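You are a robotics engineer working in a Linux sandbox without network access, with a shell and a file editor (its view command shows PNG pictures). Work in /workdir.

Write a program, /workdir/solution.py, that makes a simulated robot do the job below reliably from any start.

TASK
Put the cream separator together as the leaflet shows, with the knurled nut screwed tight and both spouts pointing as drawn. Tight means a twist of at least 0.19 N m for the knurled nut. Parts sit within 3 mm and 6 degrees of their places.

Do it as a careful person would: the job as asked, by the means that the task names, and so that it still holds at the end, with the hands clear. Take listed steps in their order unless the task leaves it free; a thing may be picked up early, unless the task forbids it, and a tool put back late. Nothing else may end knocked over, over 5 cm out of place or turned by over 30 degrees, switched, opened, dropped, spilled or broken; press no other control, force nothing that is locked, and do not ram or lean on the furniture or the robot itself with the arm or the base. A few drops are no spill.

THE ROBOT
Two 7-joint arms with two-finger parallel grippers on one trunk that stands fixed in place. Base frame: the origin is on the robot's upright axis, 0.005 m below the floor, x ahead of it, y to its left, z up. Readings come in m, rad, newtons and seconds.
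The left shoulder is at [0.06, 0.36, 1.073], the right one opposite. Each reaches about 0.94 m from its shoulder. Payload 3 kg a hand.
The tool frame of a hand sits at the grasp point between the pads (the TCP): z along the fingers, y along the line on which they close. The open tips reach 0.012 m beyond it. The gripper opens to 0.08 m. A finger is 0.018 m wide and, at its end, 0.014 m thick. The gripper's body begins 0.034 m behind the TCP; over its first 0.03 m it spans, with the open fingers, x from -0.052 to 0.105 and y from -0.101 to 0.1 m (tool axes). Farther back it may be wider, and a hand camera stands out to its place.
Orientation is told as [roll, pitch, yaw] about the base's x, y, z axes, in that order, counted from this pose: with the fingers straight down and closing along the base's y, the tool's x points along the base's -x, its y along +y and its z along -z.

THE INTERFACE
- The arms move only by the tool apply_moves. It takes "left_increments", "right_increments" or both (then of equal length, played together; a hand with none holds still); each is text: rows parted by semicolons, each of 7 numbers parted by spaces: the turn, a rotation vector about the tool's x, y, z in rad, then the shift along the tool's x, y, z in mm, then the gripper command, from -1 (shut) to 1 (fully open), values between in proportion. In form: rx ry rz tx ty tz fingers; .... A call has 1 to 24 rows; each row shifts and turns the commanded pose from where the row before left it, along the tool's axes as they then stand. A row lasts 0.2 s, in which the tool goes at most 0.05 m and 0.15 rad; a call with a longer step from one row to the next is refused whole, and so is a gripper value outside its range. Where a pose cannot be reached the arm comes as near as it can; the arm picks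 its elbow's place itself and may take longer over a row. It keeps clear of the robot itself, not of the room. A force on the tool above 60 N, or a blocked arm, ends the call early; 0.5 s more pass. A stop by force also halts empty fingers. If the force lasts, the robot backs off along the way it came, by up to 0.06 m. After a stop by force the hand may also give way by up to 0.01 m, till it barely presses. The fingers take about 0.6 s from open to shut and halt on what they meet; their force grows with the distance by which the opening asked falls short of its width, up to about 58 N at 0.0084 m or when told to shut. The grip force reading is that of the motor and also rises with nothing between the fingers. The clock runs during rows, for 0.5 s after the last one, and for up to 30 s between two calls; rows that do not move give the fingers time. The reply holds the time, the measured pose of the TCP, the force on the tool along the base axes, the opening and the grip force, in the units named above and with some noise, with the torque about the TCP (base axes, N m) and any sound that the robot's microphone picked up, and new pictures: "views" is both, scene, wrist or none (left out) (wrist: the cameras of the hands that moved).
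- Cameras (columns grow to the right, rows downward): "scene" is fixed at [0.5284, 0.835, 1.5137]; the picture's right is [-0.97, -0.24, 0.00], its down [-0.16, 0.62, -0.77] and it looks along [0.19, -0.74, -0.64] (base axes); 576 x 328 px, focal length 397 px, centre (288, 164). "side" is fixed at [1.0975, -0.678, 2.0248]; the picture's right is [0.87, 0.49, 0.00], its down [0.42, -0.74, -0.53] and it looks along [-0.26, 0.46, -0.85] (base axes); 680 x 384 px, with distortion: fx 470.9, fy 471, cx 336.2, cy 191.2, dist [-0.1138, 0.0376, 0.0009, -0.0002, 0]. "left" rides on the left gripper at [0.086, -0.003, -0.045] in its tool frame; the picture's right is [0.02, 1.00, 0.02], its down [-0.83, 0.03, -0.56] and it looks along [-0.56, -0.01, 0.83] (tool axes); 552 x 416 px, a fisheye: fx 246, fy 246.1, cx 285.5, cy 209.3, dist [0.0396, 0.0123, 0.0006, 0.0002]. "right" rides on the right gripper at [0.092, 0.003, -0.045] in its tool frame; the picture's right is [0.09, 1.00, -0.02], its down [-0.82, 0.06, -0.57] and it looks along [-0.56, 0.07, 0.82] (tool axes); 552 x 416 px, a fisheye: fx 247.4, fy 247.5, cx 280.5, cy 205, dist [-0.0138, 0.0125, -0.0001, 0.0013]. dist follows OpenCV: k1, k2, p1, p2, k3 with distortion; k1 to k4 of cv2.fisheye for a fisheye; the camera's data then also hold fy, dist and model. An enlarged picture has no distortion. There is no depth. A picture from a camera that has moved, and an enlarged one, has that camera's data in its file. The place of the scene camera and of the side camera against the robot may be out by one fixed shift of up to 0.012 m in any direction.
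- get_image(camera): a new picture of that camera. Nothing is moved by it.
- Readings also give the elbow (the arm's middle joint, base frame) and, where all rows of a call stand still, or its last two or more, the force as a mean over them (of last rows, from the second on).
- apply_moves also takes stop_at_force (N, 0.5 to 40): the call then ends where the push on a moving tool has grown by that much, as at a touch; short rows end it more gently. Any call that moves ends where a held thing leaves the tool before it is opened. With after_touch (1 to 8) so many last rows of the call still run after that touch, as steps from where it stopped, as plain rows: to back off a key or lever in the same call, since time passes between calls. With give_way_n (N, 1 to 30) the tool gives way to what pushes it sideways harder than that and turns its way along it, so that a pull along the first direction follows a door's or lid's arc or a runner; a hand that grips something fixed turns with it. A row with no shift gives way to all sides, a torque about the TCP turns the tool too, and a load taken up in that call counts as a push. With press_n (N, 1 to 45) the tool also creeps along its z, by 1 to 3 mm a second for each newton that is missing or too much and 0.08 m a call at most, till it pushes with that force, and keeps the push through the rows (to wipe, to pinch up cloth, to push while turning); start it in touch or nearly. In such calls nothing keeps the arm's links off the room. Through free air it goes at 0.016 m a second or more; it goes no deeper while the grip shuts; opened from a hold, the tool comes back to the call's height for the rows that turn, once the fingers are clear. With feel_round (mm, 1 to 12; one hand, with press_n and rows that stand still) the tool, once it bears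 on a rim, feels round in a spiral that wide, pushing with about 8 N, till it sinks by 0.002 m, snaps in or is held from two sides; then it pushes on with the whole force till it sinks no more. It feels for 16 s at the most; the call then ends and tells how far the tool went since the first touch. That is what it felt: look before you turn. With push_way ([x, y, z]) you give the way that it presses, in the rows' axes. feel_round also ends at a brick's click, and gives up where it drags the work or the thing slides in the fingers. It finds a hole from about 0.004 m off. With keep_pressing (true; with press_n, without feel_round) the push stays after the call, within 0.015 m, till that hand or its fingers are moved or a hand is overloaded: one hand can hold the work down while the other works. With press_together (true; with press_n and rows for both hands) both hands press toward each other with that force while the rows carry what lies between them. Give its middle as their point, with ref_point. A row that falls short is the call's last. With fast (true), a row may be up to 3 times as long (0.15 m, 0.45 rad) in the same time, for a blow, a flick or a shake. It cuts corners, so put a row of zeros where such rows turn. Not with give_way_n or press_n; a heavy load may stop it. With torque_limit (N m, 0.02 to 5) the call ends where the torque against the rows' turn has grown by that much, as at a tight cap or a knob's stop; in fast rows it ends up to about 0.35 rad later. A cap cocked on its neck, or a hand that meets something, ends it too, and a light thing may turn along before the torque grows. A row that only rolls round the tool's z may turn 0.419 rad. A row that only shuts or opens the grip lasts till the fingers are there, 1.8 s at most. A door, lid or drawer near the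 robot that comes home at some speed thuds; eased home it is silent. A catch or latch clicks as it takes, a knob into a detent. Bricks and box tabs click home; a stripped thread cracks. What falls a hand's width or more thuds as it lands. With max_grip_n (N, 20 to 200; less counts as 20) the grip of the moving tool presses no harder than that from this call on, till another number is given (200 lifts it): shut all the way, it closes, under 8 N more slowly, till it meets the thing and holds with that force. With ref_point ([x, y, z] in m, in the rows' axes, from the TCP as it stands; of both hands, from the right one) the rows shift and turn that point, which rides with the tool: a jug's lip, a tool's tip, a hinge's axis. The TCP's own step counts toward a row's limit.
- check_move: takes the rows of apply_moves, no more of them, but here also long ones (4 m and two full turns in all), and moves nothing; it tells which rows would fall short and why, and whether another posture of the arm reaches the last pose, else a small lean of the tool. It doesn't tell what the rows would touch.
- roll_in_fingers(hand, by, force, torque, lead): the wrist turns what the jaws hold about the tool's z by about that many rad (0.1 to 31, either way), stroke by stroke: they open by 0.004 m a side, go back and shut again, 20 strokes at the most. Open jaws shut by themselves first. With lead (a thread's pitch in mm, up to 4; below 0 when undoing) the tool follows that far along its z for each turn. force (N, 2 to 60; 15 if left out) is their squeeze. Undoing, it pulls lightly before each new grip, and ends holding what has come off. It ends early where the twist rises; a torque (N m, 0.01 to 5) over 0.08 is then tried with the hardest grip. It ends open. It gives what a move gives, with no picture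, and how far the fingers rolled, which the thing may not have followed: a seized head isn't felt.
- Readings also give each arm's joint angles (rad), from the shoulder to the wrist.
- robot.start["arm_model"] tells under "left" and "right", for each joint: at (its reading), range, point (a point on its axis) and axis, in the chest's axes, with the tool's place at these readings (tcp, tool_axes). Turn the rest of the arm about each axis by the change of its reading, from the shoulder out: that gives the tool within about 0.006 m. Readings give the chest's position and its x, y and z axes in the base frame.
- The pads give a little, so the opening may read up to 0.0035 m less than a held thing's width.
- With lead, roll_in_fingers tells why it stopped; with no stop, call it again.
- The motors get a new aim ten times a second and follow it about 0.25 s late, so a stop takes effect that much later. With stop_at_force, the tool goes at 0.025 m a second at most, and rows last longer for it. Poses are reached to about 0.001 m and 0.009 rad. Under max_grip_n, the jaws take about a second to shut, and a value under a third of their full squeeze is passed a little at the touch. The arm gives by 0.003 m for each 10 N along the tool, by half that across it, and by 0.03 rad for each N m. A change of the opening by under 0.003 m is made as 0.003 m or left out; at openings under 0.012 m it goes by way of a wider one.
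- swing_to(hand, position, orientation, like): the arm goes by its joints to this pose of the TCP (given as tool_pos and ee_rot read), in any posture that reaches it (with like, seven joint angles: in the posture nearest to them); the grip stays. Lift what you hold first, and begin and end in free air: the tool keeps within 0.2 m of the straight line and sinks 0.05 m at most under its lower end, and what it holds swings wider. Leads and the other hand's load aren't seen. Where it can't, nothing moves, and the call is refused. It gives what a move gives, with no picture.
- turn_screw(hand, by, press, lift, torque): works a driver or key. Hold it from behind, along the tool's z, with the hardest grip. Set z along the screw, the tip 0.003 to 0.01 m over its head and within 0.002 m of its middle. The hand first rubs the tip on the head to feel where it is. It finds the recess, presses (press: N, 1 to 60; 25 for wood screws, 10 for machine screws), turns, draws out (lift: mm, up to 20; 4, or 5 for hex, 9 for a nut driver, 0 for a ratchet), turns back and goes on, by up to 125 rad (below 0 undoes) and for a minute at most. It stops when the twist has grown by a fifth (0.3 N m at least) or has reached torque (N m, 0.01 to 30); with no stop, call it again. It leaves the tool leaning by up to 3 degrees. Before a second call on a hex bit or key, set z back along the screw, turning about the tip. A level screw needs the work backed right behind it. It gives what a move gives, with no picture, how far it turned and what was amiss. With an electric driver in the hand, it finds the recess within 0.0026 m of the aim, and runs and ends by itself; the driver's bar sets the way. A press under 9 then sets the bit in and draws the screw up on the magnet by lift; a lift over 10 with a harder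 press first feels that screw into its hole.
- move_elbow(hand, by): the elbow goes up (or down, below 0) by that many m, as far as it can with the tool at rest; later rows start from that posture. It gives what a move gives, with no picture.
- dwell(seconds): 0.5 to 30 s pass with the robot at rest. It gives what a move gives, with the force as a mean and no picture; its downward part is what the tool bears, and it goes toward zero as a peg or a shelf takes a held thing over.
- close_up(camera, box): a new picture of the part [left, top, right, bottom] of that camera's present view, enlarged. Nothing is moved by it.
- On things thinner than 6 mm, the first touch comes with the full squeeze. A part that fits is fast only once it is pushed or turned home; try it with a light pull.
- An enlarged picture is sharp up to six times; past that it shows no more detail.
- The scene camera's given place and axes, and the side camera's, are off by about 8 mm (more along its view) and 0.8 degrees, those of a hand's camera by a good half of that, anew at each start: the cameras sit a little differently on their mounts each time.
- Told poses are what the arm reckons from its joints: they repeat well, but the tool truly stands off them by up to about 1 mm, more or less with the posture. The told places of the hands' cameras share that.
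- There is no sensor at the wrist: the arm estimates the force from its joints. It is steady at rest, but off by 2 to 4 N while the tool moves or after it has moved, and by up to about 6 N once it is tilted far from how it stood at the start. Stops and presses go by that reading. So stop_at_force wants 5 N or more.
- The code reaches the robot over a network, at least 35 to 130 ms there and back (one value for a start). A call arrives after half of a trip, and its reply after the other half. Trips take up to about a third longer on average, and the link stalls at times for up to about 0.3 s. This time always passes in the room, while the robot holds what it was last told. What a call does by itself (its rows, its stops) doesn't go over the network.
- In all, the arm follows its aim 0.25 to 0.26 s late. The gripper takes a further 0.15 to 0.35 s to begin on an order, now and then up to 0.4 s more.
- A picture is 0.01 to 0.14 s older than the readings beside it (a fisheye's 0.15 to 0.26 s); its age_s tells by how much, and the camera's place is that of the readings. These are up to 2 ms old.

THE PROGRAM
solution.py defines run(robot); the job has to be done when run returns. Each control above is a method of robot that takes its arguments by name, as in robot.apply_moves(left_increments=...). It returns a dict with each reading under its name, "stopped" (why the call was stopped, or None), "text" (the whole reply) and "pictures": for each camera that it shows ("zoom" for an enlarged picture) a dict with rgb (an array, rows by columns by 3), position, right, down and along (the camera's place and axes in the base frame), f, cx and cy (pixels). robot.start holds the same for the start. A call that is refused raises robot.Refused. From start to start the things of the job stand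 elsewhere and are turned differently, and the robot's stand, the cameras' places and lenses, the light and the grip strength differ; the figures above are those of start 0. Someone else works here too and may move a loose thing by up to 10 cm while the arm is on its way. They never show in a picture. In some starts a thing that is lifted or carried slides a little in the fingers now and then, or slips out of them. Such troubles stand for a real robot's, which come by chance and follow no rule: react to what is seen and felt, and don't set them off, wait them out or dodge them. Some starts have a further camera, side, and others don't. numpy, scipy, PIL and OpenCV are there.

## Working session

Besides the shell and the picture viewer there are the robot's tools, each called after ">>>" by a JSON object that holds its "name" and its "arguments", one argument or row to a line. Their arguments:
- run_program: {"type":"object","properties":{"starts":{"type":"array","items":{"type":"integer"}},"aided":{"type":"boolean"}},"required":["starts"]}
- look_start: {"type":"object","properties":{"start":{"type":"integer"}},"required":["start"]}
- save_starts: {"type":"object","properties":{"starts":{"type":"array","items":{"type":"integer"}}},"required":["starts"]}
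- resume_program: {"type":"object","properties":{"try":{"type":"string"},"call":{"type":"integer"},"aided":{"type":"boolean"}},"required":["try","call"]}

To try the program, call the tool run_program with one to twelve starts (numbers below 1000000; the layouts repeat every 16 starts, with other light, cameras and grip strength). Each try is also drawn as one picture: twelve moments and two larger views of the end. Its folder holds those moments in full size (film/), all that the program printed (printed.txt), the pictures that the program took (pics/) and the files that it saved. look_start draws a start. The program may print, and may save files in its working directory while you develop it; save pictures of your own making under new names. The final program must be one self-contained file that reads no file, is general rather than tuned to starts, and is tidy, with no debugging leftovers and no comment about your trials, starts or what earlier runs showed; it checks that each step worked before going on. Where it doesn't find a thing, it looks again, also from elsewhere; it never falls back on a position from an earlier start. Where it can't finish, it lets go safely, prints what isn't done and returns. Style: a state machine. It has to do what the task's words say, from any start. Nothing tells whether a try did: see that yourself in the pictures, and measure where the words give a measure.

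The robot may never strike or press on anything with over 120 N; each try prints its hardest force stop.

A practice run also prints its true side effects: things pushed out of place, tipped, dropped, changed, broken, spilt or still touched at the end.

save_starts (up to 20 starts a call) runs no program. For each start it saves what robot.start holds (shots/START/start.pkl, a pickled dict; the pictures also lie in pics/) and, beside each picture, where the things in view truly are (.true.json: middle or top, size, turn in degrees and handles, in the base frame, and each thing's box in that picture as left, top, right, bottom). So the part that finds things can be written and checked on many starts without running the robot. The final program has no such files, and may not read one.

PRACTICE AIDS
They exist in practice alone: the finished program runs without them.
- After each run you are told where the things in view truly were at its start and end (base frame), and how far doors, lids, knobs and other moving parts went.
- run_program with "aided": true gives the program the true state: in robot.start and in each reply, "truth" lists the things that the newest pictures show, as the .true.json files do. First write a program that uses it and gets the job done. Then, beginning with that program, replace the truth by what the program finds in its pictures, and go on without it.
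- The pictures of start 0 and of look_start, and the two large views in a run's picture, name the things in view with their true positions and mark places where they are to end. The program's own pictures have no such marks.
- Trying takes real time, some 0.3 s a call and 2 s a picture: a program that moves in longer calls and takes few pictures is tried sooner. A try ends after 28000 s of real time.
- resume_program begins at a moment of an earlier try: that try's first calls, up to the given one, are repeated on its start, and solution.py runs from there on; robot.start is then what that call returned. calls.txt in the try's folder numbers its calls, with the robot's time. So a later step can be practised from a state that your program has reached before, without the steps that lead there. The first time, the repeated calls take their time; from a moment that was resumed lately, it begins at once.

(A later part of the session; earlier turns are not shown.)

```bash
cd /workdir && md5sum solution.py dev/final_v17.py && python3 -m py_compile solution.py && wc -l solution.py && ls -d runs/* | sort -V | tail -12 && for d in $(ls -d runs/* | sort -V | tail -10); do echo "== $d"; ls $d; tail -n 12 $d/printed.txt; done
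```

```text
c4a8bffd1c22ace640aa5e4e14a5b1c1  solution.py
c4a8bffd1c22ace640aa5e4e14a5b1c1  dev/final_v17.py
2206 solution.py
runs/111_start121
runs/112_start121
runs/113_start123
runs/113_start124
runs/113_start125
runs/113_start126
runs/113_start127
runs/114_start129
runs/114_start130
runs/114_start131
runs/114_start132
runs/114_start133
== runs/113_start123
calls.txt
film
film.png
pics
printed.txt
solution.py
== runs/113_start124
calls.txt
film
film.png
pics
printed.txt
solution.py
approach: the bowl hood is no longer where it was
== runs/113_start125
calls.txt
film
film.png
pics
printed.txt
solution.py
== runs/113_start126
calls.txt
film
film.png
pics
printed.txt
solution.py
== runs/113_start127
calls.txt
film
film.png
pics
printed.txt
solution.py
approach: the milk tank is no longer where it was
== runs/114_start129
calls.txt
film
film.png
pics
printed.txt
solution.py
carry: the right arm didn't get there (stopped in row 3 (right hand): the held thing left the tool; the commanded pose is now the measured one)
carry: the right arm didn't get there (stopped in row 4 (right hand): the held thing left the tool; the commanded pose is now the measured one)
== runs/114_start130
calls.txt
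film
film.png
pics
printed.txt
solution.py
== runs/114_start131
calls.txt
film
film.png
pics
printed.txt
solution.py
== runs/114_start132
calls.txt
film
film.png
pics
printed.txt
solution.py
take: the cream spout didn't come up with the hand
== runs/114_start133
calls.txt
film
film.png
pics
printed.txt
solution.py
```

View /workdir/runs/114_start132/film.png

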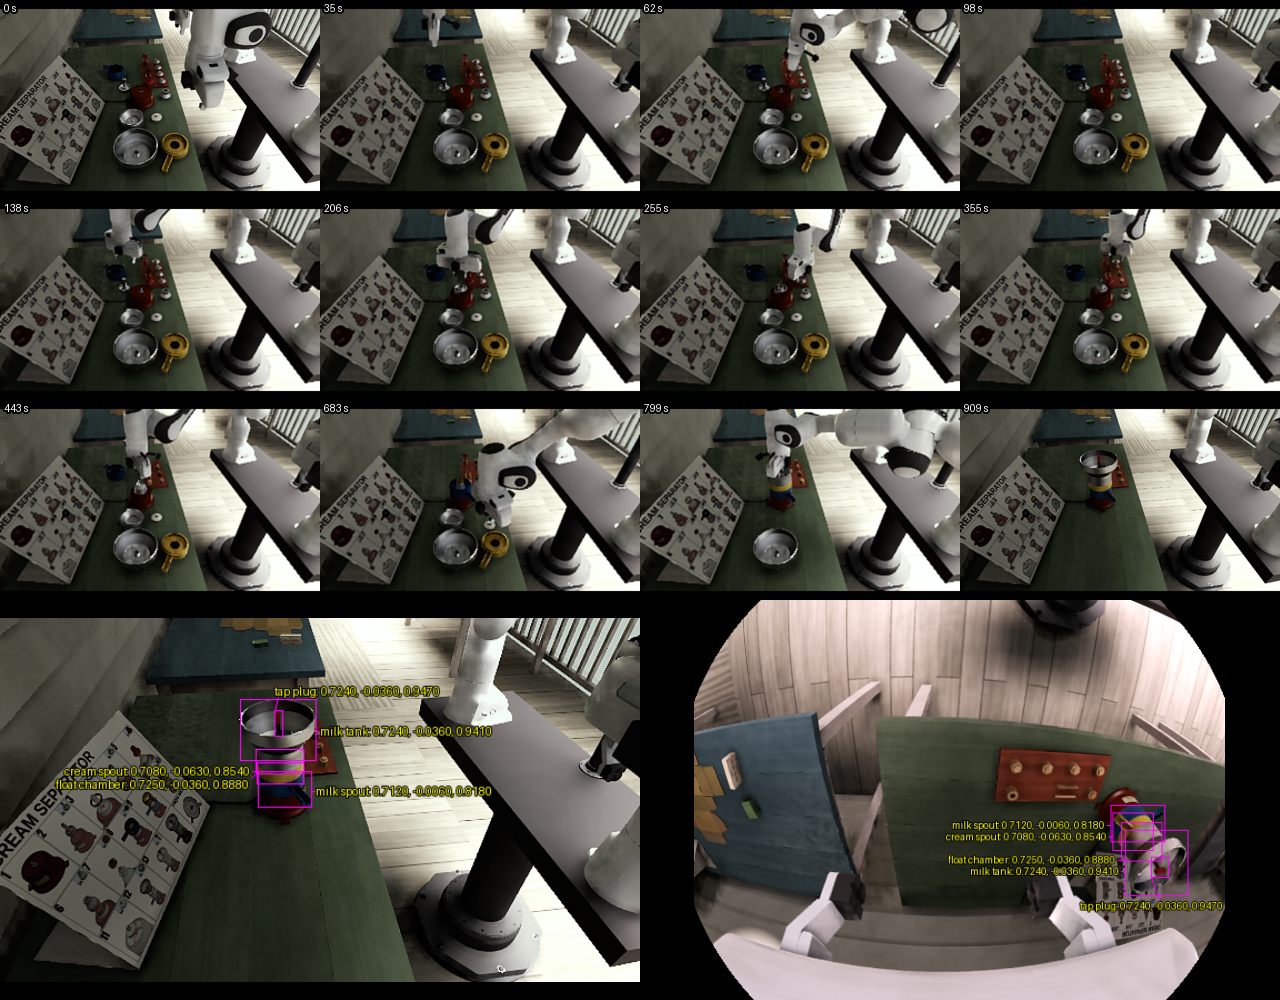

